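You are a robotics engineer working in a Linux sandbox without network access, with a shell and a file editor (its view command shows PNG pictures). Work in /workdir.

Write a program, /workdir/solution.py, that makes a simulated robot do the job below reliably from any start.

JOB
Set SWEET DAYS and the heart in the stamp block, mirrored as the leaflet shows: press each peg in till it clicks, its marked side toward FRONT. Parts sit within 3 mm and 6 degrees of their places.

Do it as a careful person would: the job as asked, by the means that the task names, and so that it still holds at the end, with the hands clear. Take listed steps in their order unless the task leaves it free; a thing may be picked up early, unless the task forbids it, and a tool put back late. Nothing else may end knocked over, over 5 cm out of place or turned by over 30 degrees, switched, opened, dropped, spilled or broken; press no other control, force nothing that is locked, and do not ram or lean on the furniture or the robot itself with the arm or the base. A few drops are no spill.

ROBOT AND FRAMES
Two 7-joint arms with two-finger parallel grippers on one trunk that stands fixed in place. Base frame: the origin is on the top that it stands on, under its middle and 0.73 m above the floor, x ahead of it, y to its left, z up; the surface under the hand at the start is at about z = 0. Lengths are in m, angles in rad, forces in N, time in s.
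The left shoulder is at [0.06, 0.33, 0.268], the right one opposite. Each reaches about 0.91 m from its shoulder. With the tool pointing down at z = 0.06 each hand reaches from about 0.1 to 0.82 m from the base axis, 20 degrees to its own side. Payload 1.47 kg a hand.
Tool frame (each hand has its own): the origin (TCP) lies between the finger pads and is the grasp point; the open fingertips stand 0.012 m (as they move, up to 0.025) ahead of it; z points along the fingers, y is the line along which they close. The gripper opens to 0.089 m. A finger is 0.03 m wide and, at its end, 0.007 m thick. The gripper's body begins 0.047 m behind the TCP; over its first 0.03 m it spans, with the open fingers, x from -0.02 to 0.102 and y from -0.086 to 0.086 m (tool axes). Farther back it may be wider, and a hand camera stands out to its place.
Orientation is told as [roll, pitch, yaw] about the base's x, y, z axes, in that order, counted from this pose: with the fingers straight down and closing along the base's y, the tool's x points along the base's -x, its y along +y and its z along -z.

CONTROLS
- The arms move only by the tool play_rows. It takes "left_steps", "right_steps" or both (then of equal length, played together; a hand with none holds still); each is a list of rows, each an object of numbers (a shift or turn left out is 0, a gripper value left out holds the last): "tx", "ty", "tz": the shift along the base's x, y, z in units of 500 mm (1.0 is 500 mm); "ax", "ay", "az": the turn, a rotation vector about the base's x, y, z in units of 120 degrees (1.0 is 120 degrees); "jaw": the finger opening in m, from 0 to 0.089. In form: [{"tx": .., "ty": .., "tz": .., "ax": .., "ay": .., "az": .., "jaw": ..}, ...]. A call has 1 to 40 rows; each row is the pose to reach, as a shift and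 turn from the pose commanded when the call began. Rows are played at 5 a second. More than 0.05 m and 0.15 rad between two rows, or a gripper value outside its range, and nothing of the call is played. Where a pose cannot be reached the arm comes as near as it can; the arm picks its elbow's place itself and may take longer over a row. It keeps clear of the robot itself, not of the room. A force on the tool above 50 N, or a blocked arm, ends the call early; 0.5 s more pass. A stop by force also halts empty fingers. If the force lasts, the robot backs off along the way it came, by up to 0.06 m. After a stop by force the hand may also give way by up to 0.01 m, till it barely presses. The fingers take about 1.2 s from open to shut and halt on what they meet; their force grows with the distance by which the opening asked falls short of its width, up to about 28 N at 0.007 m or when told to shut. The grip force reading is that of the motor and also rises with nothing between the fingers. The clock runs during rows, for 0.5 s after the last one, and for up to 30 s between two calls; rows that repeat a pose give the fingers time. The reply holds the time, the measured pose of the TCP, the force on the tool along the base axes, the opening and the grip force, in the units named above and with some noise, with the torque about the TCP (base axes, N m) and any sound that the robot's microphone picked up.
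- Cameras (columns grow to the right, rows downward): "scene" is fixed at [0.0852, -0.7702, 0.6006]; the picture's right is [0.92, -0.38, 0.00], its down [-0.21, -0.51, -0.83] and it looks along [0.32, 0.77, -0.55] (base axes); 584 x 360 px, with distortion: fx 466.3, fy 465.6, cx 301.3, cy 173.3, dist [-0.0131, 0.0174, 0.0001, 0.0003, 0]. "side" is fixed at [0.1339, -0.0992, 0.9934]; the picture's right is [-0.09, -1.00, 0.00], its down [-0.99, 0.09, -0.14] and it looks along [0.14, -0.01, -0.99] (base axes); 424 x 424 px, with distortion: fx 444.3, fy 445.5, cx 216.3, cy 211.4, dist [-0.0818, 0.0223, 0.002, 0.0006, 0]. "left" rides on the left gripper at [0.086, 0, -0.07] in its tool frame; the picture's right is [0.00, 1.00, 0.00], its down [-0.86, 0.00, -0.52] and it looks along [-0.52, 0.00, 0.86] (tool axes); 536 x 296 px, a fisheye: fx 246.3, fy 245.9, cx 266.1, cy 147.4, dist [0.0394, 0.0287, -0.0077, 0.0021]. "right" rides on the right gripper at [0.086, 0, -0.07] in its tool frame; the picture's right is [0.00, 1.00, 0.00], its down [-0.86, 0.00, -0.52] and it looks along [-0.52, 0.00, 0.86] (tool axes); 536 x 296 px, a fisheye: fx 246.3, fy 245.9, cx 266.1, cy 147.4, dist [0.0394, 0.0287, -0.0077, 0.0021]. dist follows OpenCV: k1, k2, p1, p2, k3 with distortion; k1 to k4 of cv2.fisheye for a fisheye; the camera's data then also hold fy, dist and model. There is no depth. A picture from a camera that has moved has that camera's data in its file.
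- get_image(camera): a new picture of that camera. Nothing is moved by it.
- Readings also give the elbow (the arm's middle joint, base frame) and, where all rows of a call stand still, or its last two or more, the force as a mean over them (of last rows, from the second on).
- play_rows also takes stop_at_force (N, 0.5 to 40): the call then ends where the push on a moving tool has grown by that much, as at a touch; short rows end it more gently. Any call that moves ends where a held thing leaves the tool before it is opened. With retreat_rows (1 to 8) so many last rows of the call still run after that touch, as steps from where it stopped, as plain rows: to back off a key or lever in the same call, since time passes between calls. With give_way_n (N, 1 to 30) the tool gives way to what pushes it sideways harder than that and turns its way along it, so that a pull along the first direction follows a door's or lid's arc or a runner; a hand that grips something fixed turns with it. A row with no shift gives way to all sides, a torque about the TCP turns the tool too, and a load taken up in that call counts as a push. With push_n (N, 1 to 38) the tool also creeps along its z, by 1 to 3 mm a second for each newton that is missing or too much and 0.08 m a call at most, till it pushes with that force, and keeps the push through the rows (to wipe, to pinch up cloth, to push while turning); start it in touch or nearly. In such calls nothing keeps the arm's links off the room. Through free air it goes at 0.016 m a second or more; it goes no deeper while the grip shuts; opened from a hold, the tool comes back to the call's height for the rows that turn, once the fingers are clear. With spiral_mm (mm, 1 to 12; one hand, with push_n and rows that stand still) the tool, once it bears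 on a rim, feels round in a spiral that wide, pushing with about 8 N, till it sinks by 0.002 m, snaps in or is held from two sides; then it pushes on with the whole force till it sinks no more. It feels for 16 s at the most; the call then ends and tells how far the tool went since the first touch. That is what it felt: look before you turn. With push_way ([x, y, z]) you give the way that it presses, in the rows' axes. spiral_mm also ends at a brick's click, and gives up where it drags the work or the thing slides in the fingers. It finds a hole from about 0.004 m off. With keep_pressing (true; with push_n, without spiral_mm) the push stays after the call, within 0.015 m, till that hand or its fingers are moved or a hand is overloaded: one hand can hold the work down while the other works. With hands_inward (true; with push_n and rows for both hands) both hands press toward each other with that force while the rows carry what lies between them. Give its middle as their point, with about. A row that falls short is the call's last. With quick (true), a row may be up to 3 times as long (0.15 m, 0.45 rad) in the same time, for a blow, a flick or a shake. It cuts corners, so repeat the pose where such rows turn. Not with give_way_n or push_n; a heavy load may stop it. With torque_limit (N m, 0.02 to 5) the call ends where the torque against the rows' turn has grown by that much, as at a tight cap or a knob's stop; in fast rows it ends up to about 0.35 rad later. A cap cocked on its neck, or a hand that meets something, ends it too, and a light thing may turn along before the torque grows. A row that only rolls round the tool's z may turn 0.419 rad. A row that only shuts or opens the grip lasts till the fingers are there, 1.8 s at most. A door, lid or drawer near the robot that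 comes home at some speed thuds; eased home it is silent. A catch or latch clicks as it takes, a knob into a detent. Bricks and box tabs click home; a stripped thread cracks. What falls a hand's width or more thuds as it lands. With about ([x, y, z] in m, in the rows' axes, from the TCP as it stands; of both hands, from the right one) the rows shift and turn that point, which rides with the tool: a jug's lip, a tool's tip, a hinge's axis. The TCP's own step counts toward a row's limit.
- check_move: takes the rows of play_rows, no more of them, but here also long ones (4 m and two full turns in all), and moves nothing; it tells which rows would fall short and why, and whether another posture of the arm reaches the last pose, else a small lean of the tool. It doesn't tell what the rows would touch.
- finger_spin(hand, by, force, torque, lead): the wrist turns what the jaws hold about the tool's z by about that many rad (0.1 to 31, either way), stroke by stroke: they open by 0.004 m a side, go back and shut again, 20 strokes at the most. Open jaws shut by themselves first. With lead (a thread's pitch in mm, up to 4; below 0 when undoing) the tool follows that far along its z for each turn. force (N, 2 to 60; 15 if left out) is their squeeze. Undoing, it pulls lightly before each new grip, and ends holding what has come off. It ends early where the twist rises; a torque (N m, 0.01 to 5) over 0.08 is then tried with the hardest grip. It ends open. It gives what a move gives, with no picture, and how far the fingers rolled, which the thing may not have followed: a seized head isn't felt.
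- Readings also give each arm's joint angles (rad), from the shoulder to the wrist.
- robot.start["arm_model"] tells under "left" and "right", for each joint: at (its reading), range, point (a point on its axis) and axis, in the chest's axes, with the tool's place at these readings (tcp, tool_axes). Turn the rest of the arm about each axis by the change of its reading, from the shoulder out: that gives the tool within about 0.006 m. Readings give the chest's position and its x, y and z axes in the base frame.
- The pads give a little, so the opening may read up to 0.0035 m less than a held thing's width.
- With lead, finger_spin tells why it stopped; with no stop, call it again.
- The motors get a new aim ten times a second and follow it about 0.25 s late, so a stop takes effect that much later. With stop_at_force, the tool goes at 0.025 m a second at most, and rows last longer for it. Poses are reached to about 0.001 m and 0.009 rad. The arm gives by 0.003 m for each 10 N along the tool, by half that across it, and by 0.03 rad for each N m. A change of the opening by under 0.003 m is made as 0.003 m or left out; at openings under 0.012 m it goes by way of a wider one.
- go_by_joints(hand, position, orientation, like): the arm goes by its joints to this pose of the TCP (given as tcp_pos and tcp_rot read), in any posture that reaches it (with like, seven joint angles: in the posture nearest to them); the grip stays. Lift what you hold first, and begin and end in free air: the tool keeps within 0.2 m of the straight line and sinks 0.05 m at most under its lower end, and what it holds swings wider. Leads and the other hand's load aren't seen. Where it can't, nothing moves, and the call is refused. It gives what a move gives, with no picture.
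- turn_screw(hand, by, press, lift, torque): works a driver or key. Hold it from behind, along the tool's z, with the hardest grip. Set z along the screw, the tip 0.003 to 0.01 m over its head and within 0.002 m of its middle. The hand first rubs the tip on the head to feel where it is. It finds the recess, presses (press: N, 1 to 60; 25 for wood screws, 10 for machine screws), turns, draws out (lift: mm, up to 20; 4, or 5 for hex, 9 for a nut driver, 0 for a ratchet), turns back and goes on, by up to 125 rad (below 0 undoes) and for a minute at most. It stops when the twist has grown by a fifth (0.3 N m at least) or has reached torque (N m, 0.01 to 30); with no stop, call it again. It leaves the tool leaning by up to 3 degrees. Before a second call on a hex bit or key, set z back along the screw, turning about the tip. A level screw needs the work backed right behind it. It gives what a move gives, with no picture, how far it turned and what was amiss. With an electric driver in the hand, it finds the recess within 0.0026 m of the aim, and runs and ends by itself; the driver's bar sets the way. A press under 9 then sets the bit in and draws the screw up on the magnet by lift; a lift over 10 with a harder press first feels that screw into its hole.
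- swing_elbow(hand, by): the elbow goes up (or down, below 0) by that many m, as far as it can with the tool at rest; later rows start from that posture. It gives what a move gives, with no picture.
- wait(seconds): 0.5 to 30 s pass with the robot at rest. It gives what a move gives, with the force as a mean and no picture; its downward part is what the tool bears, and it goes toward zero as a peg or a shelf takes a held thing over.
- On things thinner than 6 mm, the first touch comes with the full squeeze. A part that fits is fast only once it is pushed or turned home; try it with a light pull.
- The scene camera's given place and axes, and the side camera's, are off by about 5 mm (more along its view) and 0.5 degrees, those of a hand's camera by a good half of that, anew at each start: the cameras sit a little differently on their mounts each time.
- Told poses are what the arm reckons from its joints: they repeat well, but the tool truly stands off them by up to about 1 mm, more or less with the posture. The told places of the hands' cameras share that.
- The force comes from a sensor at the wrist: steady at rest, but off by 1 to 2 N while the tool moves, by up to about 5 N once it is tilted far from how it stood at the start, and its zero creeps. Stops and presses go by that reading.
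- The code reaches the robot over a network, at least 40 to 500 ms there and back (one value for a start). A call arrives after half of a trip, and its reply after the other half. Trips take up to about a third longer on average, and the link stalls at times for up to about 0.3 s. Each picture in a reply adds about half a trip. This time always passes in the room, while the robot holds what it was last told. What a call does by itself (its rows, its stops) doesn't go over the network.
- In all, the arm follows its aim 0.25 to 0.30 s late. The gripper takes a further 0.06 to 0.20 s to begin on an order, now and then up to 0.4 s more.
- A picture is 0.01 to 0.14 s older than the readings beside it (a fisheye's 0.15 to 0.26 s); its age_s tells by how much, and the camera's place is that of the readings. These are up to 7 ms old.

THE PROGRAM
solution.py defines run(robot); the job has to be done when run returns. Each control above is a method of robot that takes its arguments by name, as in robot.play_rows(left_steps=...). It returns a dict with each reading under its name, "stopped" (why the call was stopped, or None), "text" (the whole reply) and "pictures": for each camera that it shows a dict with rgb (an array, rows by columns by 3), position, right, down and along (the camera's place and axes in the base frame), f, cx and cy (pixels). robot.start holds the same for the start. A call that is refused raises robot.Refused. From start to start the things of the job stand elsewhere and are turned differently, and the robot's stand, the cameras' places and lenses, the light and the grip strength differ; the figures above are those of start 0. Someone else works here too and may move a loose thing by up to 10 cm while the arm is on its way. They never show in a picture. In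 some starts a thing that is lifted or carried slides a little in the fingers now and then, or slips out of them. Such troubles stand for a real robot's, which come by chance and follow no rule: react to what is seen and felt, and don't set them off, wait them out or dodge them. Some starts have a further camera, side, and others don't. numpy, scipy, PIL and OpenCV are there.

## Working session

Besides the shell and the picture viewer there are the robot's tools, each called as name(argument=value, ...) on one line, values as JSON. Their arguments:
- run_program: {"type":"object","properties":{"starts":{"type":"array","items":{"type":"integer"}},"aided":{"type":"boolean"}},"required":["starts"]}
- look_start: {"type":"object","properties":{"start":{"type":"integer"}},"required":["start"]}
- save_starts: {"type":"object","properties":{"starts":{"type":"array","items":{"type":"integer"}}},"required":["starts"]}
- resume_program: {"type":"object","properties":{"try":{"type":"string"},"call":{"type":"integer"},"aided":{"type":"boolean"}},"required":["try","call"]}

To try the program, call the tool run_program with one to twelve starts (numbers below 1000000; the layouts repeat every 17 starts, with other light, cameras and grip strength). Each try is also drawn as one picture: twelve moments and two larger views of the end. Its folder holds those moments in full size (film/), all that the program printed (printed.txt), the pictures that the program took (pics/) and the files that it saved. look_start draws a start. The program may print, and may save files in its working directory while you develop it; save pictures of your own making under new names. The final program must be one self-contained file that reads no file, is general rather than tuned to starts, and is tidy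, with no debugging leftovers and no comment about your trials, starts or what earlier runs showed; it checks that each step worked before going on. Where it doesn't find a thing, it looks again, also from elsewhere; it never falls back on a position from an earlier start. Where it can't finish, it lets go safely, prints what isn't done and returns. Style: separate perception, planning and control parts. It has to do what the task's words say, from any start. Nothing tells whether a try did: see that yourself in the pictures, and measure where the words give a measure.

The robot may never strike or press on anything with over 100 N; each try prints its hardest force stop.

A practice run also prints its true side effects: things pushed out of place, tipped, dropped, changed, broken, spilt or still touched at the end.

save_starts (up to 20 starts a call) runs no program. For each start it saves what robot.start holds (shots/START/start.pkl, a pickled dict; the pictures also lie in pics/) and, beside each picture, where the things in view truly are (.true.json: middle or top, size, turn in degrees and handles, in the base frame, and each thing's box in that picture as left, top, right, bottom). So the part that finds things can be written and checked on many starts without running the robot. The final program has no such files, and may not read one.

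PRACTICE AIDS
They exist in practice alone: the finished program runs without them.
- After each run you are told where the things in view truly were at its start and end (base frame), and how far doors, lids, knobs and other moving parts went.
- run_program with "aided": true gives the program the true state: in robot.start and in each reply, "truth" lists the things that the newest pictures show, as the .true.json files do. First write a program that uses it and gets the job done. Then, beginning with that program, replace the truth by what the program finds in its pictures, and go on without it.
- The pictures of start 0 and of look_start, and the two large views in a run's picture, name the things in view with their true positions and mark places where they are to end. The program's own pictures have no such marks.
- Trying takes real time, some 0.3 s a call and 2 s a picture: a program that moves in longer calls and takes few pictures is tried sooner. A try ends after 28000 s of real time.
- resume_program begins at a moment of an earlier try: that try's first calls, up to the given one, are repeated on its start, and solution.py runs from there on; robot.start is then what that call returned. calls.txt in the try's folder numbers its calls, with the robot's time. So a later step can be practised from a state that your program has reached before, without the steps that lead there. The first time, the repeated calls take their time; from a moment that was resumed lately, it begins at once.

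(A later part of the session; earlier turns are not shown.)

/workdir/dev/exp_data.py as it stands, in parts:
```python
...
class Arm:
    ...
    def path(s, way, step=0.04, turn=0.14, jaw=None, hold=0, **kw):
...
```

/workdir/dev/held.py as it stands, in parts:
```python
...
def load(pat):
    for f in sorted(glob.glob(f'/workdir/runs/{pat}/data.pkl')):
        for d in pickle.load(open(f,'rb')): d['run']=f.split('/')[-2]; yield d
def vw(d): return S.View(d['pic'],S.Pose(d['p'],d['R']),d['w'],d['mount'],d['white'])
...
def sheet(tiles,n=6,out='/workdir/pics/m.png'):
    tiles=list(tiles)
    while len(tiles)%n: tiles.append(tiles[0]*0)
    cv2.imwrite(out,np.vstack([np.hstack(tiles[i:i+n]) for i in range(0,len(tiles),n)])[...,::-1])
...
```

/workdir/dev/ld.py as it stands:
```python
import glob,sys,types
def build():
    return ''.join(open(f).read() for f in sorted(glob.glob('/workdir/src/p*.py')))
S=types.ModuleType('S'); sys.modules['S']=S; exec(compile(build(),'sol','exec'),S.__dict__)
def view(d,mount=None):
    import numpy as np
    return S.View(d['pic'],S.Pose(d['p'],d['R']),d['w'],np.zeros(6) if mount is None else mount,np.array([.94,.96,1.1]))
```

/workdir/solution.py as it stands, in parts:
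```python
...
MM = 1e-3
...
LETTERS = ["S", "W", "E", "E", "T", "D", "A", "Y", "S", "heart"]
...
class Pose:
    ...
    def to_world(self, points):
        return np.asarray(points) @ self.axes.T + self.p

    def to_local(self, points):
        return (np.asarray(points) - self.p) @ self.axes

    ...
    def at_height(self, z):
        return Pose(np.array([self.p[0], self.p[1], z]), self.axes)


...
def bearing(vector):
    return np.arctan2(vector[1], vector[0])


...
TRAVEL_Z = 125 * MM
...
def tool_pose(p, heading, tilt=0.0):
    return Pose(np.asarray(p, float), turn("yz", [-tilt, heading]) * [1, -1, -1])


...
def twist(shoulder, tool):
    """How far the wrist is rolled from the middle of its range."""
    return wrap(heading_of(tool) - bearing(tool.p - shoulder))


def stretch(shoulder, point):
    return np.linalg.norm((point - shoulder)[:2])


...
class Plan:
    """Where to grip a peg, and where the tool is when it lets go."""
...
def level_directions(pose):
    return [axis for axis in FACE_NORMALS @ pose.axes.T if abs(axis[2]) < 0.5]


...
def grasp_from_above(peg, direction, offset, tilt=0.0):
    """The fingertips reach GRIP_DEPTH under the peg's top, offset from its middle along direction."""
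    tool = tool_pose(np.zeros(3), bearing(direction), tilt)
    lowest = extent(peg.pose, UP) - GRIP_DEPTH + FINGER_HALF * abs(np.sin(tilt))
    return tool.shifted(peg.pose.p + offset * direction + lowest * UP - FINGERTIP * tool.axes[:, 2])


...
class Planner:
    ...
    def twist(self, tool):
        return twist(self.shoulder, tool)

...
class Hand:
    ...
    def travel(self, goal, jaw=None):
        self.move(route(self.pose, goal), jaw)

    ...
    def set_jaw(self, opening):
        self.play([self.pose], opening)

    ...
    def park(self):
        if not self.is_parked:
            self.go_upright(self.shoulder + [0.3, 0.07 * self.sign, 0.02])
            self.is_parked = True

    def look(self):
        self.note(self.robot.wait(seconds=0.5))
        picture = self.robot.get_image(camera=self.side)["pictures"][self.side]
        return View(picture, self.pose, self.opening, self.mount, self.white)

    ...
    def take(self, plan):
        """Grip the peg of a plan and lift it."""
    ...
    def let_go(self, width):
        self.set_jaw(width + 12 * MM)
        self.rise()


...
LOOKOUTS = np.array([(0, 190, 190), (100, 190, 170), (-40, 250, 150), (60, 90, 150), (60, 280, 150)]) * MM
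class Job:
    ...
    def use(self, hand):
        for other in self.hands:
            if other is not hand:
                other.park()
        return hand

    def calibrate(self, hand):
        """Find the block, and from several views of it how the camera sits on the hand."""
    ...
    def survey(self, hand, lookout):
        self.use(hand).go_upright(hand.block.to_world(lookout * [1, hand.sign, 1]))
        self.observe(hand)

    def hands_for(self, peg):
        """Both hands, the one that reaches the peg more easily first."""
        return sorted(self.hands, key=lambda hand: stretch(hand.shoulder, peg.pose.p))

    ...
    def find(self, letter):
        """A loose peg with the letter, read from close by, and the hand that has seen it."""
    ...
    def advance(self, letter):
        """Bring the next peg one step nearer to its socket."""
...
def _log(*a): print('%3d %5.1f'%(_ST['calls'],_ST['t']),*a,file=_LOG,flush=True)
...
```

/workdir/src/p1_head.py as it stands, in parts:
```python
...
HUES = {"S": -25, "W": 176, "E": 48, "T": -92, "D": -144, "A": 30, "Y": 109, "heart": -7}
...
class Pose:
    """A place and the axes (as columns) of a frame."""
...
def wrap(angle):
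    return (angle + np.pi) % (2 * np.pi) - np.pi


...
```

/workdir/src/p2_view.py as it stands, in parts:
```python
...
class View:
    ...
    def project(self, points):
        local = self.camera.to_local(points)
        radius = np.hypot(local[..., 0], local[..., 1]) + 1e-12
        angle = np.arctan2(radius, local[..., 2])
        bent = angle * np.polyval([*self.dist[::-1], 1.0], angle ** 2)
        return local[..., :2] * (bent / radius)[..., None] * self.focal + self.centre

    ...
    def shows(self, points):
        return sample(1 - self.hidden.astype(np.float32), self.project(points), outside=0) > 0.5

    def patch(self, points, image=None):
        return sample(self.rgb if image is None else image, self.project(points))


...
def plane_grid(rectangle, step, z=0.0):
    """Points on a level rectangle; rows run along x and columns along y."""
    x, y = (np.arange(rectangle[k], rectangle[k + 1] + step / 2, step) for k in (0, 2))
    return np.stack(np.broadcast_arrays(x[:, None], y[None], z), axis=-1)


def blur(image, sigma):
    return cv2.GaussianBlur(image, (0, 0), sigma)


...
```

```bash
cd /workdir; mkdir -p bak; cp -r src bak/src_010; cp solution.py bak/solution_010_dbg.py; python dev/mk.py; cp solution.py bak/solution_010.py
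cat > dev/collect_stray.py <<'E'


# ---- DEV: drop pegs at odd places and photograph them ----
def _work(self):
    rng=np.random.default_rng(int(abs(self.hands[0].pose.p[0])*1e4))
    for hand in self.hands: hand.park()
    for hand in self.hands:
        self.calibrate(hand); self.survey(hand, LOOKOUTS[0])
    n=int(rng.integers(1,7))
    while self.done<n:
        try: self.advance(LETTERS[self.done])
        except Mishap:
            for hand in self.hands:
                if not hand.is_parked: hand.let_go(27*MM)
    dropped=[]
    for letter in LETTERS[n:][:5]:
        try:
            peg=self.find(letter); hand=self.hands_for(peg)[0]; self.use(hand)
            grasp=min((grasp_from_above(peg,d,0) for d in level_directions(peg.pose)),key=lambda g:abs(twist(hand.shoulder,g)))
            plan=Plan(peg,grasp,grasp); hand.take(plan); self.loose.remove(peg)
            u=rng.random()
            if u<0.55: loc=np.array([rng.uniform(-45,45),rng.uniform(-55,55),0])*MM
            elif u<0.75: loc=np.array([rng.choice([-1,1])*rng.uniform(55,70),rng.uniform(-60,60),0])*MM
            else: loc=[np.array([-145,rng.uniform(-300,300),0]),np.array([rng.uniform(-100,150),hand.sign*385,0]),np.array([182,rng.uniform(-300,300),0])][rng.choice([0,0,1,2])]*MM
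            if u>=0.75: loc[1]=abs(loc[1])*hand.sign
            w=hand.block.to_world(loc)
            hand.travel(tool_pose(w,bearing(w-hand.shoulder)+rng.uniform(-1.3,1.3)).at_height(TRAVEL_Z if loc[0]<0.15 else 0.14))
            hand.set_jaw(45*MM); hand.look()
            name={'S':'pink','W':'teal','E':'yell','T':'purp','D':'blue','A':'oran','Y':'gree','heart':'red '}[letter]
            T=[t for t in _ST['truth'] if 'peg' in t['name'] and t['name'].startswith(name)]
            t=min(T,key=lambda t:np.linalg.norm(np.array(t['centre'])-w)+(1 if abs(t['centre'][2]-0.0515)<0.001 else 0))
            c=np.array(t['centre']); _log('DROP',letter,'at',loc*1000,'->',hand.block.to_local(c)*1000,t['yaw'],t['tilt'])
            for stage,place in (('far',c+np.r_[rng.uniform(-.07,.07,2),0]),('near',c+np.r_[rng.uniform(-.005,.005,2),0])):
                hand=self.use(min(self.hands,key=lambda h:stretch(h.shoulder,place)))
                if hand.is_parked: self.survey(hand,LOOKOUTS[0])
                for roll in (-1.6,0,1.6):
                    hand.travel(tool_pose(place,bearing(place-hand.shoulder)+roll).at_height(TRAVEL_Z+(0.025 if stage=='far' else 0)),45*MM)
                    hand.look(); _DATA[-1].update(tag=stage,stray=t,letter=letter,place=place,id=len(dropped))
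            dropped.append(c)
        except Mishap as m:
            for hand in self.hands:
                if not hand.is_parked: hand.let_go(27*MM)
Job.work=_work
E
cat > dev/mk.py <<'E'
import glob,sys
s=''.join(open(f).read() for f in sorted(glob.glob('/workdir/src/p*.py')))
for extra in sys.argv[1:]: s+=open(f'/workdir/dev/{extra}.py').read()
compile(s,'solution.py','exec'); open('/workdir/solution.py','w').write(s); print(len(s.splitlines()),'lines')
E
python dev/mk.py dbg collect_stray
```

```text
1075 lines
1182 lines
```

run_program(starts=[34,36,37,39,41,42,43,45], aided=true)

```text
start 34: the program ran to its end; ended at 439 s after 287 calls; force stops 0; side effects: none; picture: runs/011_start34/film.png
truly, at the start (base frame, m): pink letter peg middle [0.38, 0.13, 0.032], turned 0.0 degrees; teal letter peg middle [0.25, -0.24, 0.032], turned -90.0 degrees; yellow letter peg middle [0.25, 0.04, 0.032], turned -90.0 degrees; yellow letter peg middle [0.369, -0.319, 0.027], turned -92.0 degrees; purple letter peg middle [0.25, -0.33, 0.032], turned -180.0 degrees; blue letter peg middle [0.315, 0.085, 0.032], turned -90.0 degrees; orange letter peg middle [0.38, -0.24, 0.032], turned -75.0 degrees; green letter peg middle [0.25, 0.13, 0.032], turned -110.0 degrees; pink letter peg middle [0.38, 0.04, 0.032], turned -90.0 degrees; red heart peg middle [0.315, -0.285, 0.032], turned -90.0 degrees; stamp block middle [0.31, -0.1, 0.033], turned -90.0 degrees; grey project board middle [0.33, -0.1, 0.014], turned -90.0 degrees; stamp leaflet middle [0.615, -0.1, 0.133], turned -90.0 degrees; teal t-shirt middle [0.288, -0.6, 0.033], its own corners (two of the hem, then the upper outer ends) [[0.209, -0.547, 0.002], [0.385, -0.526,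 0.005], [0.355, -0.595, 0.001], [0.267, -0.603, 0.001]], the middle of its top edge [0.353, -0.617, 0.002], 18% lying open; wooden heart middle [0.449, -0.56, 0.009], turned -75.0 degrees
truly, at the end (base frame, m): pink letter peg middle [0.334, -0.145, 0.052], turned -91.0 degrees; teal letter peg middle [0.334, -0.122, 0.051], turned -90.0 degrees; yellow letter peg middle [0.334, -0.099, 0.051], turned -90.0 degrees; yellow letter peg middle [0.227, -0.014, 0.027], turned 166.0 degrees; purple letter peg middle [0.27, -0.055, 0.061], turned -174.0 degrees; blue letter peg middle [0.504, -0.022, 0.009], turned -158.0 degrees; orange letter peg middle [0.538, -0.327, 0.009], turned 170.0 degrees; green letter peg middle [0.213, 0.312, 0.014], turned 110.0 degrees; pink letter peg middle [0.38, 0.04, 0.032], turned -90.0 degrees; red heart peg middle [0.315, -0.285, 0.032], turned -90.0 degrees; teal t-shirt middle [0.288, -0.6, 0.033], its own corners (two of the hem, then the upper outer ends) [[0.209, -0.547, 0.002], [0.385, -0.526, 0.005], [0.355, -0.595, 0.001], [0.267, -0.603, 0.001]], the middle of its top edge [0.353, -0.617, 0.002], 18% lying open; wooden heart middle [0.449, -0.56, 0.009], turned -75.0 degrees; stamp block middle [0.31, -0.1, 0.033], turned -90.0 degrees; window handle middle [0.043, 0.629, 0.377], turned to 0.0 degrees (shut 0.0, open 90.0); grey project board middle [0.33, -0.1, 0.014], turned -90.0 degrees
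truly, parts that move: window handle turns from 0 (shut) to 90 (open) degrees: 0 at the start, 0 to 0 on the way, 0 at the end

start 36: the program ran to its end; ended at 358 s after 243 calls; force stops 0; side effects: none; picture: runs/011_start36/film.png
truly, at the start (base frame, m): pink letter peg middle [0.42, 0.225, 0.027], turned 98.0 degrees; teal letter peg middle [0.3, -0.14, 0.032], turned -90.0 degrees; yellow letter peg middle [0.294, 0.124, 0.027], turned -152.0 degrees; yellow letter peg middle [0.43, -0.23, 0.032], turned 90.0 degrees; purple letter peg middle [0.3, -0.23, 0.032], turned -180.0 degrees; blue letter peg middle [0.365, 0.185, 0.032], turned -90.0 degrees; orange letter peg middle [0.43, -0.14, 0.032], turned -75.0 degrees; green letter peg middle [0.3, 0.23, 0.032], turned -110.0 degrees; pink letter peg middle [0.43, 0.14, 0.032], turned -90.0 degrees; red heart peg middle [0.365, -0.185, 0.032], turned -90.0 degrees; stamp block middle [0.36, 0.0, 0.033], turned -90.0 degrees; grey project board middle [0.38, 0.0, 0.014], turned -90.0 degrees; stamp leaflet middle [0.665, 0.0, 0.133], turned -90.0 degrees; wooden heart middle [0.499, -0.46, 0.009], turned -75.0 degrees; teal t-shirt middle [0.338, -0.5, 0.033], its own corners (two of the hem, then the upper outer ends) [[0.259, -0.447, 0.002], [0.434, -0.426, 0.005], [0.405, -0.495, 0.001], [0.317, -0.503, 0.001]], the middle of its top edge [0.402, -0.517, 0.002], 18% lying open
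truly, at the end (base frame, m): pink letter peg middle [0.42, 0.225, 0.027], turned 99.0 degrees; teal letter peg middle [0.397, 0.036, 0.061], turned -162.0 degrees; yellow letter peg middle [0.159, 0.061, 0.009], turned 55.0 degrees; yellow letter peg middle [0.549, -0.165, 0.009], turned -179.0 degrees; purple letter peg middle [0.388, -0.002, 0.056], turned 62.0 degrees; blue letter peg middle [0.102, 0.236, 0.009], turned 38.0 degrees; orange letter peg middle [0.43, -0.14, 0.032], turned -75.0 degrees; green letter peg middle [0.3, 0.23, 0.032], turned -110.0 degrees; pink letter peg middle [0.384, -0.046, 0.051], turned -90.0 degrees; red heart peg middle [0.365, -0.185, 0.032], turned -90.0 degrees; teal t-shirt middle [0.338, -0.5, 0.033], its own corners (two of the hem, then the upper outer ends) [[0.259, -0.447, 0.002], [0.434, -0.426, 0.005], [0.405, -0.495, 0.001], [0.317, -0.503, 0.001]], the middle of its top edge [0.402, -0.517, 0.002], 18% lying open; wooden heart middle [0.499, -0.46, 0.009], turned -75.0 degrees

start 37: the program ran to its end; ended at 594 s after 332 calls; force stops 0; side effects: none; picture: runs/011_start37/film.png
truly, at the start (base frame, m): pink letter peg middle [0.413, 0.331, 0.027], turned 108.0 degrees; teal letter peg middle [0.3, -0.04, 0.032], turned -90.0 degrees; yellow letter peg middle [0.3, 0.24, 0.032], turned -90.0 degrees; yellow letter peg middle [0.43, -0.13, 0.032], turned 90.0 degrees; purple letter peg middle [0.3, -0.13, 0.032], turned -180.0 degrees; blue letter peg middle [0.365, 0.285, 0.032], turned -90.0 degrees; orange letter peg middle [0.43, -0.04, 0.032], turned -75.0 degrees; green letter peg middle [0.312, 0.34, 0.027], turned 88.0 degrees; pink letter peg middle [0.416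, 0.236, 0.027], turned 31.0 degrees; red heart peg middle [0.365, -0.085, 0.032], turned -90.0 degrees; stamp leaflet middle [0.662, 0.084, 0.133], turned -89.0 degrees; stamp block middle [0.36, 0.1, 0.033], turned -90.0 degrees; grey project board middle [0.38, 0.1, 0.014], turned -90.0 degrees
truly, at the end (base frame, m): pink letter peg middle [0.485, 0.162, 0.027], turned 174.0 degrees; teal letter peg middle [0.384, 0.077, 0.051], turned -90.0 degrees; yellow letter peg middle [0.384, 0.123, 0.051], turned -90.0 degrees; yellow letter peg middle [0.384, 0.1, 0.051], turned -90.0 degrees; purple letter peg middle [0.384, 0.146, 0.051], turned -90.0 degrees; blue letter peg middle [0.484, 0.068, 0.027], turned -1.0 degrees; orange letter peg middle [0.43, -0.04, 0.032], turned -75.0 degrees; green letter peg middle [0.161, 0.113, 0.009], turned 94.0 degrees; pink letter peg middle [0.384, 0.054, 0.051], turned -89.0 degrees; red heart peg middle [0.384, -0.063, 0.027], turned 88.0 degrees; teal t-shirt middle [0.338, -0.4, 0.033], its own corners (two of the hem, then the upper outer ends) [[0.259, -0.347, 0.002], [0.434, -0.327, 0.005], [0.405, -0.395, 0.001], [0.316, -0.403, 0.001]], the middle of its top edge [0.402, -0.417, 0.002], 18% lying open; wooden heart middle [0.499, -0.36, 0.009], turned -75.0 degrees; stamp block middle [0.36, 0.1, 0.033], turned -90.0 degrees; grey project board middle [0.38, 0.1, 0.014], turned -90.0 degrees

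start 39: the program ran to its end; ended at 370 s after 222 calls; force stops 0; side effects: none; picture: runs/011_start39/film.png
truly, at the start (base frame, m): pink letter peg middle [0.43, 0.33, 0.032], turned 0.0 degrees; teal letter peg middle [0.296, -0.05, 0.027], turned -88.0 degrees; yellow letter peg middle [0.3, 0.24, 0.032], turned -90.0 degrees; yellow letter peg middle [0.43, -0.13, 0.032], turned 90.0 degrees; purple letter peg middle [0.3, -0.13, 0.032], turned 180.0 degrees; blue letter peg middle [0.365, 0.285, 0.032], turned -90.0 degrees; orange letter peg middle [0.43, -0.04, 0.032], turned -75.0 degrees; green letter peg middle [0.3, 0.33, 0.032], turned -110.0 degrees; pink letter peg middle [0.41, 0.232, 0.027], turned -163.0 degrees; red heart peg middle [0.359, -0.067, 0.027], turned -96.0 degrees; stamp leaflet middle [0.657, 0.091, 0.133], turned -89.0 degrees; stamp block middle [0.36, 0.1, 0.033], turned -90.0 degrees; grey project board middle [0.38, 0.1, 0.014], turned -90.0 degrees
truly, at the end (base frame, m): pink letter peg middle [0.384, 0.054, 0.051], turned -90.0 degrees; teal letter peg middle [0.251, -0.09, 0.027], turned -88.0 degrees; yellow letter peg middle [0.246, 0.033, 0.027], turned -79.0 degrees; yellow letter peg middle [0.361, 0.092, 0.061], turned 138.0 degrees; purple letter peg middle [0.086, -0.054, 0.009], turned -8.0 degrees; blue letter peg middle [0.269, 0.127, 0.027], turned 122.0 degrees; orange letter peg middle [0.43, -0.04, 0.032], turned -75.0 degrees; green letter peg middle [0.3, 0.33, 0.032], turned -110.0 degrees; pink letter peg middle [0.41, 0.232, 0.027], turned -163.0 degrees; red heart peg middle [0.359, -0.067, 0.027], turned -97.0 degrees; teal t-shirt middle [0.338, -0.4, 0.033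], its own corners (two of the hem, then the upper outer ends) [[0.259, -0.347, 0.002], [0.434, -0.327, 0.005], [0.405, -0.395, 0.001], [0.316, -0.403, 0.001]], the middle of its top edge [0.402, -0.417, 0.002], 18% lying open; wooden heart middle [0.499, -0.36, 0.009], turned -75.0 degrees; stamp block middle [0.36, 0.1, 0.033], turned -90.0 degrees; grey project board middle [0.38, 0.1, 0.014], turned -90.0 degrees

start 41: the program ran to its end; ended at 402 s after 265 calls; force stops 0; side effects: none; picture: runs/011_start41/film.png
truly, at the start (base frame, m): pink letter peg middle [0.446, 0.226, 0.027], turned -41.0 degrees; teal letter peg middle [0.3, -0.14, 0.032], turned -90.0 degrees; yellow letter peg middle [0.31, 0.154, 0.027], turned -17.0 degrees; yellow letter peg middle [0.447, -0.217, 0.027], turned 91.0 degrees; purple letter peg middle [0.3, -0.23, 0.032], turned -180.0 degrees; blue letter peg middle [0.365, 0.185, 0.032], turned -90.0 degrees; orange letter peg middle [0.43, -0.14, 0.032], turned -75.0 degrees; green letter peg middle [0.3, 0.23, 0.032], turned -110.0 degrees; pink letter peg middle [0.43, 0.14, 0.032], turned -90.0 degrees; red heart peg middle [0.365, -0.185, 0.032], turned -90.0 degrees; stamp block middle [0.36, 0.0, 0.033], turned -90.0 degrees; grey project board middle [0.38, 0.0, 0.014], turned -90.0 degrees; stamp leaflet middle [0.657, -0.021, 0.133], turned -89.0 degrees; wooden heart middle [0.499, -0.46, 0.009], turned -75.0 degrees; teal t-shirt middle [0.338, -0.5, 0.033], its own corners (two of the hem, then the upper outer ends) [[0.259, -0.447, 0.002], [0.434, -0.426, 0.005], [0.405, -0.495, 0.001], [0.317, -0.503, 0.001]], the middle of its top edge [0.402, -0.517, 0.002], 18% lying open
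truly, at the end (base frame, m): pink letter peg middle [0.446, 0.226, 0.027], turned -41.0 degrees; teal letter peg middle [0.384, -0.023, 0.051], turned -90.0 degrees; yellow letter peg middle [0.346, 0.484, 0.009], turned -19.0 degrees; yellow letter peg middle [0.328, 0.041, 0.056], turned 47.0 degrees; purple letter peg middle [0.136, 0.0, 0.009], turned 105.0 degrees; blue letter peg middle [0.16, -0.035, 0.009], turned -93.0 degrees; orange letter peg middle [0.055, -0.204, 0.009], turned -95.0 degrees; green letter peg middle [0.3, 0.23, 0.032], turned -110.0 degrees; pink letter peg middle [0.384, -0.046, 0.051], turned -91.0 degrees; red heart peg middle [0.365, -0.185, 0.032], turned -90.0 degrees; teal t-shirt middle [0.338, -0.5, 0.033], its own corners (two of the hem, then the upper outer ends) [[0.259, -0.447, 0.002], [0.434, -0.426, 0.005], [0.405, -0.495, 0.001], [0.317, -0.503, 0.001]], the middle of its top edge [0.402, -0.517, 0.002], 18% lying open; wooden heart middle [0.499, -0.46, 0.009], turned -75.0 degrees

start 42: the program ran to its end; ended at 512 s after 325 calls; force stops 0; side effects: none; picture: runs/011_start42/film.png
truly, at the start (base frame, m): pink letter peg middle [0.43, 0.18, 0.032], turned 0.0 degrees; teal letter peg middle [0.3, -0.19, 0.032], turned -90.0 degrees; yellow letter peg middle [0.3, 0.09, 0.032], turned -90.0 degrees; yellow letter peg middle [0.43, -0.28, 0.032], turned 90.0 degrees; purple letter peg middle [0.3, -0.28, 0.032], turned -180.0 degrees; blue letter peg middle [0.347, 0.141, 0.027], turned 150.0 degrees; orange letter peg middle [0.43, -0.19, 0.032], turned -75.0 degrees; green letter peg middle [0.3, 0.18, 0.032], turned -110.0 degrees; pink letter peg middle [0.449, 0.093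, 0.027], turned 112.0 degrees; red heart peg middle [0.365, -0.235, 0.032], turned -90.0 degrees; stamp block middle [0.36, -0.05, 0.033], turned -90.0 degrees; grey project board middle [0.38, -0.05, 0.014], turned -90.0 degrees; stamp leaflet middle [0.665, -0.05, 0.133], turned -90.0 degrees; wooden heart middle [0.499, -0.51, 0.009], turned -75.0 degrees; teal t-shirt middle [0.338, -0.55, 0.033], its own corners (two of the hem, then the upper outer ends) [[0.259, -0.497, 0.002], [0.435, -0.476, 0.005], [0.405, -0.545, 0.001], [0.317, -0.553, 0.001]], the middle of its top edge [0.402, -0.567, 0.002], 18% lying open
truly, at the end (base frame, m): pink letter peg middle [0.384, -0.096, 0.051], turned -90.0 degrees; teal letter peg middle [0.384, -0.073, 0.051], turned -91.0 degrees; yellow letter peg middle [0.384, -0.027, 0.051], turned -90.0 degrees; yellow letter peg middle [0.384, -0.05, 0.051], turned -90.0 degrees; purple letter peg middle [0.384, 0.048, 0.027], turned 156.0 degrees; blue letter peg middle [0.34, -0.021, 0.056], turned -71.0 degrees; orange letter peg middle [0.353, -0.444, 0.014], turned -70.0 degrees; green letter peg middle [0.375, -0.137, 0.032], turned 180.0 degrees; pink letter peg middle [0.352, -0.065, 0.056], turned -174.0 degrees; red heart peg middle [0.365, -0.235, 0.032], turned -90.0 degrees; teal t-shirt middle [0.338, -0.55, 0.033], its own corners (two of the hem, then the upper outer ends) [[0.259, -0.497, 0.002], [0.435, -0.477, 0.005], [0.405, -0.545, 0.001], [0.317, -0.553, 0.001]], the middle of its top edge [0.402, -0.567, 0.002], 18% lying open; wooden heart middle [0.499, -0.51, 0.009], turned -75.0 degrees; window handle middle [0.093, 0.679, 0.377], turned to 0.0 degrees (shut 0.0, open 90.0); stamp block middle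 [0.36, -0.05, 0.033], turned -90.0 degrees; grey project board middle [0.38, -0.05, 0.014], turned -90.0 degrees
truly, parts that move: window handle turns from 0 (shut) to 90 (open) degrees: 0 at the start, 0 to 0 on the way, 0 at the end

start 43: the program ran to its end; ended at 404 s after 259 calls; force stops 0; side effects: none; picture: runs/011_start43/film.png
truly, at the start (base frame, m): pink letter peg middle [0.43, 0.23, 0.032], turned 0.0 degrees; teal letter peg middle [0.3, -0.14, 0.032], turned -90.0 degrees; yellow letter peg middle [0.3, 0.14, 0.032], turned -90.0 degrees; yellow letter peg middle [0.413, -0.23, 0.027], turned -121.0 degrees; purple letter peg middle [0.312, -0.223, 0.027], turned 69.0 degrees; blue letter peg middle [0.365, 0.185, 0.032], turned -90.0 degrees; orange letter peg middle [0.43, -0.14, 0.032], turned -75.0 degrees; green letter peg middle [0.3, 0.23, 0.032], turned -110.0 degrees; pink letter peg middle [0.43, 0.14, 0.032], turned -90.0 degrees; red heart peg middle [0.349, -0.2, 0.027], turned -123.0 degrees; stamp block middle [0.36, 0.0, 0.033], turned -90.0 degrees; grey project board middle [0.38, 0.0, 0.014], turned -90.0 degrees; stamp leaflet middle [0.658, -0.014, 0.133], turned -90.0 degrees
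truly, at the end (base frame, m): pink letter peg middle [0.43, 0.23, 0.032], turned 0.0 degrees; teal letter peg middle [0.383, -0.023, 0.051], turned -90.0 degrees; yellow letter peg middle [0.55, 0.081, 0.009], turned -176.0 degrees; yellow letter peg middle [0.443, -0.038, 0.027], turned 166.0 degrees; purple letter peg middle [0.358, -0.108, 0.027], turned -73.0 degrees; blue letter peg middle [0.127, 0.278, 0.014], turned -71.0 degrees; orange letter peg middle [0.446, 0.047, 0.027], turned -118.0 degrees; green letter peg middle [0.3, 0.23, 0.032], turned -110.0 degrees; pink letter peg middle [0.383, -0.046, 0.051], turned -90.0 degrees; red heart peg middle [0.349, -0.2, 0.027], turned -122.0 degrees; teal t-shirt middle [0.338, -0.5, 0.033], its own corners (two of the hem, then the upper outer ends) [[0.259, -0.447, 0.002], [0.434, -0.426, 0.005], [0.405, -0.495, 0.001], [0.317, -0.503, 0.001]], the middle of its top edge [0.402, -0.517, 0.002], 18% lying open; wooden heart middle [0.499, -0.46, 0.009], turned -75.0 degrees

start 45: the program ran to its end; ended at 536 s after 366 calls; force stops 0; side effects: none; picture: runs/011_start45/film.png
truly, at the start (base frame, m): pink letter peg middle [0.38, 0.23, 0.032], turned 0.0 degrees; teal letter peg middle [0.25, -0.14, 0.032], turned -90.0 degrees; yellow letter peg middle [0.25, 0.14, 0.032], turned -90.0 degrees; yellow letter peg middle [0.38, -0.23, 0.032], turned 90.0 degrees; purple letter peg middle [0.239, -0.217, 0.027], turned -167.0 degrees; blue letter peg middle [0.315, 0.185, 0.032], turned -90.0 degrees; orange letter peg middle [0.38, -0.14, 0.032], turned -75.0 degrees; green letter peg middle [0.25, 0.23, 0.032], turned -110.0 degrees; pink letter peg middle [0.38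, 0.14, 0.032], turned -90.0 degrees; red heart peg middle [0.331, -0.198, 0.027], turned -47.0 degrees; stamp leaflet middle [0.614, -0.008, 0.133], turned -89.0 degrees; stamp block middle [0.31, 0.0, 0.033], turned -90.0 degrees; grey project board middle [0.33, 0.0, 0.014], turned -90.0 degrees; wooden heart middle [0.449, -0.46, 0.009], turned -75.0 degrees; teal t-shirt middle [0.288, -0.5, 0.033], its own corners (two of the hem, then the upper outer ends) [[0.209, -0.447, 0.002], [0.384, -0.426, 0.005], [0.355, -0.495, 0.001], [0.267, -0.503, 0.001]], the middle of its top edge [0.352, -0.517, 0.002], 18% lying open
truly, at the end (base frame, m): pink letter peg middle [0.334, -0.046, 0.051], turned -90.0 degrees; teal letter peg middle [0.334, -0.023, 0.051], turned -90.0 degrees; yellow letter peg middle [0.334, 0.023, 0.051], turned -90.0 degrees; yellow letter peg middle [0.334, 0.0, 0.051], turned -90.0 degrees; purple letter peg middle [0.334, 0.046, 0.051], turned -90.0 degrees; blue letter peg middle [0.286, -0.046, 0.051], turned -90.0 degrees; orange letter peg middle [0.294, 0.141, 0.027], turned 83.0 degrees; green letter peg middle [0.413, -0.026, 0.027], turned -111.0 degrees; pink letter peg middle [0.506, 0.11, 0.009], turned -93.0 degrees; red heart peg middle [0.378, -0.439, 0.013], turned 110.0 degrees; teal t-shirt middle [0.288, -0.5, 0.033], its own corners (two of the hem, then the upper outer ends) [[0.209, -0.447, 0.002], [0.385, -0.431, 0.001], [0.355, -0.495, 0.001], [0.267, -0.503, 0.001]], the middle of its top edge [0.352, -0.517, 0.002], 18% lying open; wooden heart middle [0.449, -0.46, 0.009], turned -75.0 degrees
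```

```bash
cd /workdir; grep -h "DROP\|MISHAP\|Trace" runs/011*/log.txt | cut -c10-130; cat > dev/v_stray.py <<'E'
import sys; sys.path.insert(0,'/workdir/dev')
from held import *
T=[]; k=0
for d in load('011*'):
    if d['tag']!='near': continue
    k+=1
    c=np.array(d['stray']['centre'])
    if abs(c[2]-0.027)<0.001 and k%1==0 and np.linalg.norm((c-d['block'][0])[:2])>0.1: continue
    if k%3!=int(sys.argv[1]): continue
    v=vw(d); p=v.project(c); sc=2; half=50
    A=np.array([[sc,0,-sc*(p[0]-half)],[0,sc,-sc*(p[1]-half)]],float)
    im=cv2.warpAffine(v.rgb.astype(np.uint8),A,(2*half*sc,2*half*sc),flags=cv2.INTER_CUBIC)
    cv2.putText(im,'%s %d %s z%d t%d'%(d['run'][-2:],d['id'],d['letter'],c[2]*1000,d['stray']['tilt']),(2,12),0,0.45,(255,255,0)); T.append(im)
sheet(T,8)
E
python dev/v_stray.py 2
```

```text
 DROP E at [-20.3 -30.6   0. ] -> [-80.9  86.7 -20. ] 166.0 90
 DROP T at [-39.6  44.7   0. ] -> [-38.5  45.2  14. ] -174.0 0
 DROP D at [182.   76.2   0. ] -> [197.   74.7 -34. ] -176.0 71
 DROP A at [ 182. -266.    0.] -> [ 224.1 -227.1  -38. ] 172.0 90
 DROP Y at [ 37.3 385.    0. ] -> [-94.  411.5 -33. ] 110.0 180
 DROP W at [-15.  48.   0.] -> [34.9 30.7 14. ] -162.0 0
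 DROP E at [ 182.  -138.1    0. ] -> [ 192.3 -169.6  -38. ] -163.0 90
 DROP E at [-65.7  34.    0. ] -> [-200.7   61.5  -38. ] 55.0 90
 DROP T at [ 12.4 -20.7   0. ] -> [27.6 -3.3  9. ] 62.0 125
 DROP D at [-145.   279.3    0. ] -> [-258.1  236.3  -38. ] 38.0 90
 MISHAP the left hand didn't arrive: out of reach
 DROP D at [40.8 12.   0. ] -> [123.  -33.1 -20. ] 62.0 90
 MISHAP the right hand didn't arrive: stopped in row 3 (right hand): the held thing left the tool; the commanded pose is 
 DROP Y at [-69.3   9.1   0. ] -> [-199.4   16.4  -38. ] 94.0 90
 DROP S at [66.1 51.4  0. ] -> [125.3  60.9 -20. ] 174.0 90
 DROP heart at [ 28.4 -47.6   0. ] -> [  22.8 -164.1  -20. ] 88.0 90
 MISHAP the fingers didn't close on the peg
 DROP E at [ 1.8 -8.5  0. ] -> [ 2.7 -8.8 14. ] 138.0 0
 DROP E at [-23.6 -43.8   0. ] -> [ 1.2 -8.6 14. ] 138.0 0
 DROP T at [-145.  -119.8    0. ] -> [-272.3 -154.8  -38. ] -8.0 90
 DROP D at [-58.1  29.2   0. ] -> [-90.5  27.1 -20. ] 122.0 90
 DROP E at [-35.2  38.2   0. ] -> [-31.6  40.5   9. ] -131.0 90
 DROP E at [107.4 385.    0. ] -> [-15.7 483.6 -38. ] -19.0 90
 DROP T at [-145.  -113.7    0. ] -> [-223.5   -0.8  -38. ] 62.0 90
 DROP D at [-145.    85.9    0. ] -> [-199.6  -36.2  -38. ] -93.0 90
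 DROP A at [-145.  -179.7    0. ] -> [-304.3 -204.9  -38. ] -95.0 90
 MISHAP the right hand didn't arrive: out of reach
 DROP T at [15.6 28.   0. ] -> [ 24.   97.2 -20. ] -91.0 90
 DROP D at [ 0.4 49.3  0. ] -> [-19.6  28.5   9. ] -71.0 90
 DROP A at [ -11.3 -385.     0. ] -> [  -7.7 -394.8  -33. ] -70.0 0
 DROP Y at [ 20.5 -47.5   0. ] -> [ 15.9 -87.4 -15. ] 180.0 180
 DROP S at [-26.4  -9.4   0. ] -> [ -7.4 -15.5   9. ] -174.0 90
 DROP E at [182.   98.1   0. ] -> [190.8  80.7 -38. ] -176.0 90
 DROP E at [ 42.1 -39.3   0. ] -> [ 84.9 -39.3 -20. ] -108.0 90
 DROP T at [ 12.5 -48.7   0. ] -> [  -0.3 -109.   -20. ] -157.0 90
 DROP D at [-145.   253.5    0. ] -> [-232.2  277.6  -33. ] -71.0 0
 MISHAP the left hand didn't arrive: out of reach
 DROP A at [66.  1.  0.] -> [ 88.2  45.7 -20. ] -118.0 90
 DROP A at [-6.8 41.8  0. ] -> [-16.8 141.8 -20. ] 83.0 90
 DROP Y at [29.1 23.8  0. ] -> [103.  -26.7 -20. ] -111.0 90
 DROP S at [60.6 -6.   0. ] -> [196.2 109.1 -38. ] -93.0 90
 DROP heart at [  44. -385.    0.] -> [  65.6 -438.5  -34. ] 110.0 80
```

View /workdir/pics/m.png

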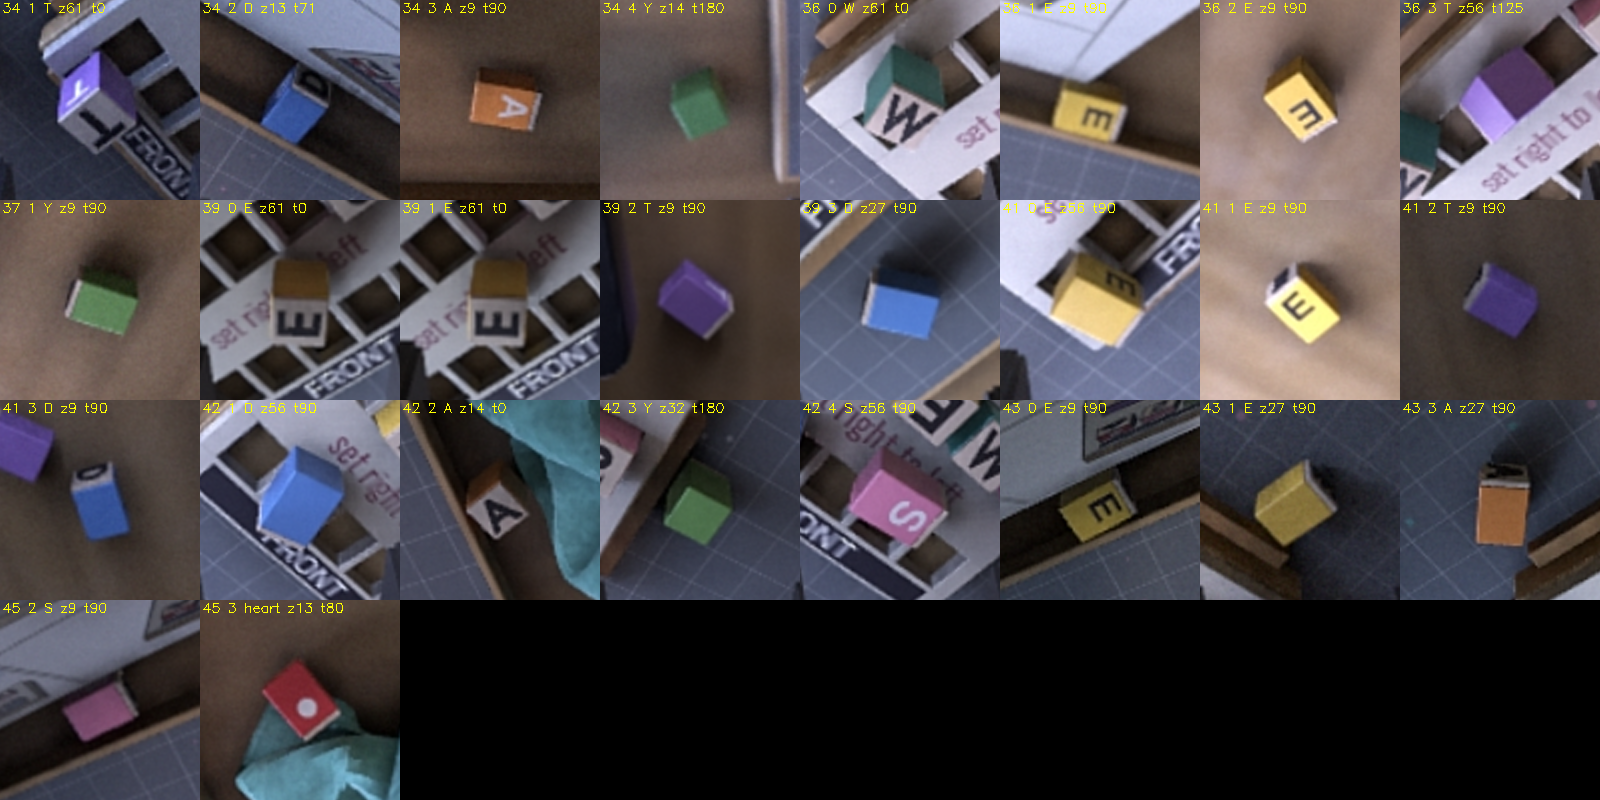

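```bash
cd /workdir; cat > dev/t_chroma.py <<'E'
import sys; sys.path.insert(0,'/workdir/dev')
from held import *
np.set_printoptions(precision=2,suppress=True,linewidth=200)
B=np.array([[2, -1, -1] / np.sqrt(6), [0, 1, -1] / np.sqrt(2)])
N={'pink':'S','teal':'W','yell':'E','purp':'T','blue':'D','oran':'A','gree':'Y','red ':'heart'}
C={k:[] for k in list(N.values())+['wood']}
for d in load('01[01]*'):
    if d['tag'] not in('observe','near') or d['p'][2]>0.13: continue
    v=vw(d); ch=np.log(S.blur(v.rgb,0.8)/v.white+8)@B.T.astype(np.float32); ch=ch.astype(np.float32)
    for t in d['truth']:
        if 'peg' not in t['name'] or t['tilt']<80 or t['tilt']>100: continue
        c=np.array(t['centre'])
        if np.linalg.norm((c-d['p'])[:2])>0.02: continue
        P=c+S.plane_grid(np.array([-6,6,-6,6])*1e-3,2e-3,0.009)
        C[N[t['name'][:4]]].append(np.median(v.patch(P,ch),axis=(0,1)))
    b=S.Pose(*d['block']); P=b.to_world(S.plane_grid(np.array([-200,-160,-300,300])*1e-3,1e-2,-0.047)); ok=v.shows(P)
    if ok.sum()>30: C['wood'].append(np.median(v.patch(P,ch)[ok],axis=0))
for k,c in C.items():
    c=np.array(c); h=np.degrees(S.wrap(np.arctan2(c[:,1],c[:,0])-np.radians(S.HUES.get(k,0))))
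    print(k,len(c),'hue off',np.percentile(h,[0,10,50,90,100]),'mag',np.percentile(np.linalg.norm(c,axis=1),[0,10,50,90,100]))
E
python dev/t_chroma.py
```

```text
S 24 hue off [-13.89 -11.78  -8.81  -2.17  -0.28] mag [0.21 0.27 0.31 0.33 0.34]
W 4 hue off [1.47 1.55 2.07 2.69 2.81] mag [0.52 0.52 0.53 0.54 0.54]
E 31 hue off [ 0.05  0.72  1.76  3.62 11.53] mag [0.28 0.41 0.59 0.67 0.71]
T 17 hue off [-4.63 -2.75 -1.03  1.9   4.57] mag [0.32 0.35 0.38 0.4  0.41]
D 21 hue off [-7.82 -4.93 -2.9  -2.06 -0.39] mag [0.35 0.44 0.53 0.56 0.59]
A 11 hue off [-0.08  0.16  2.82  4.22  4.28] mag [0.51 0.56 0.58 0.71 0.72]
Y 14 hue off [-9.97 -8.   -4.27  3.55  3.62] mag [0.3  0.3  0.36 0.37 0.38]
heart 12 hue off [0.55 0.65 1.38 4.21 4.88] mag [0.68 0.71 0.78 0.82 0.83]
wood 297 hue off [-17.06  29.81  32.95  34.22  50.34] mag [0.03 0.18 0.26 0.29 0.4 ]
```

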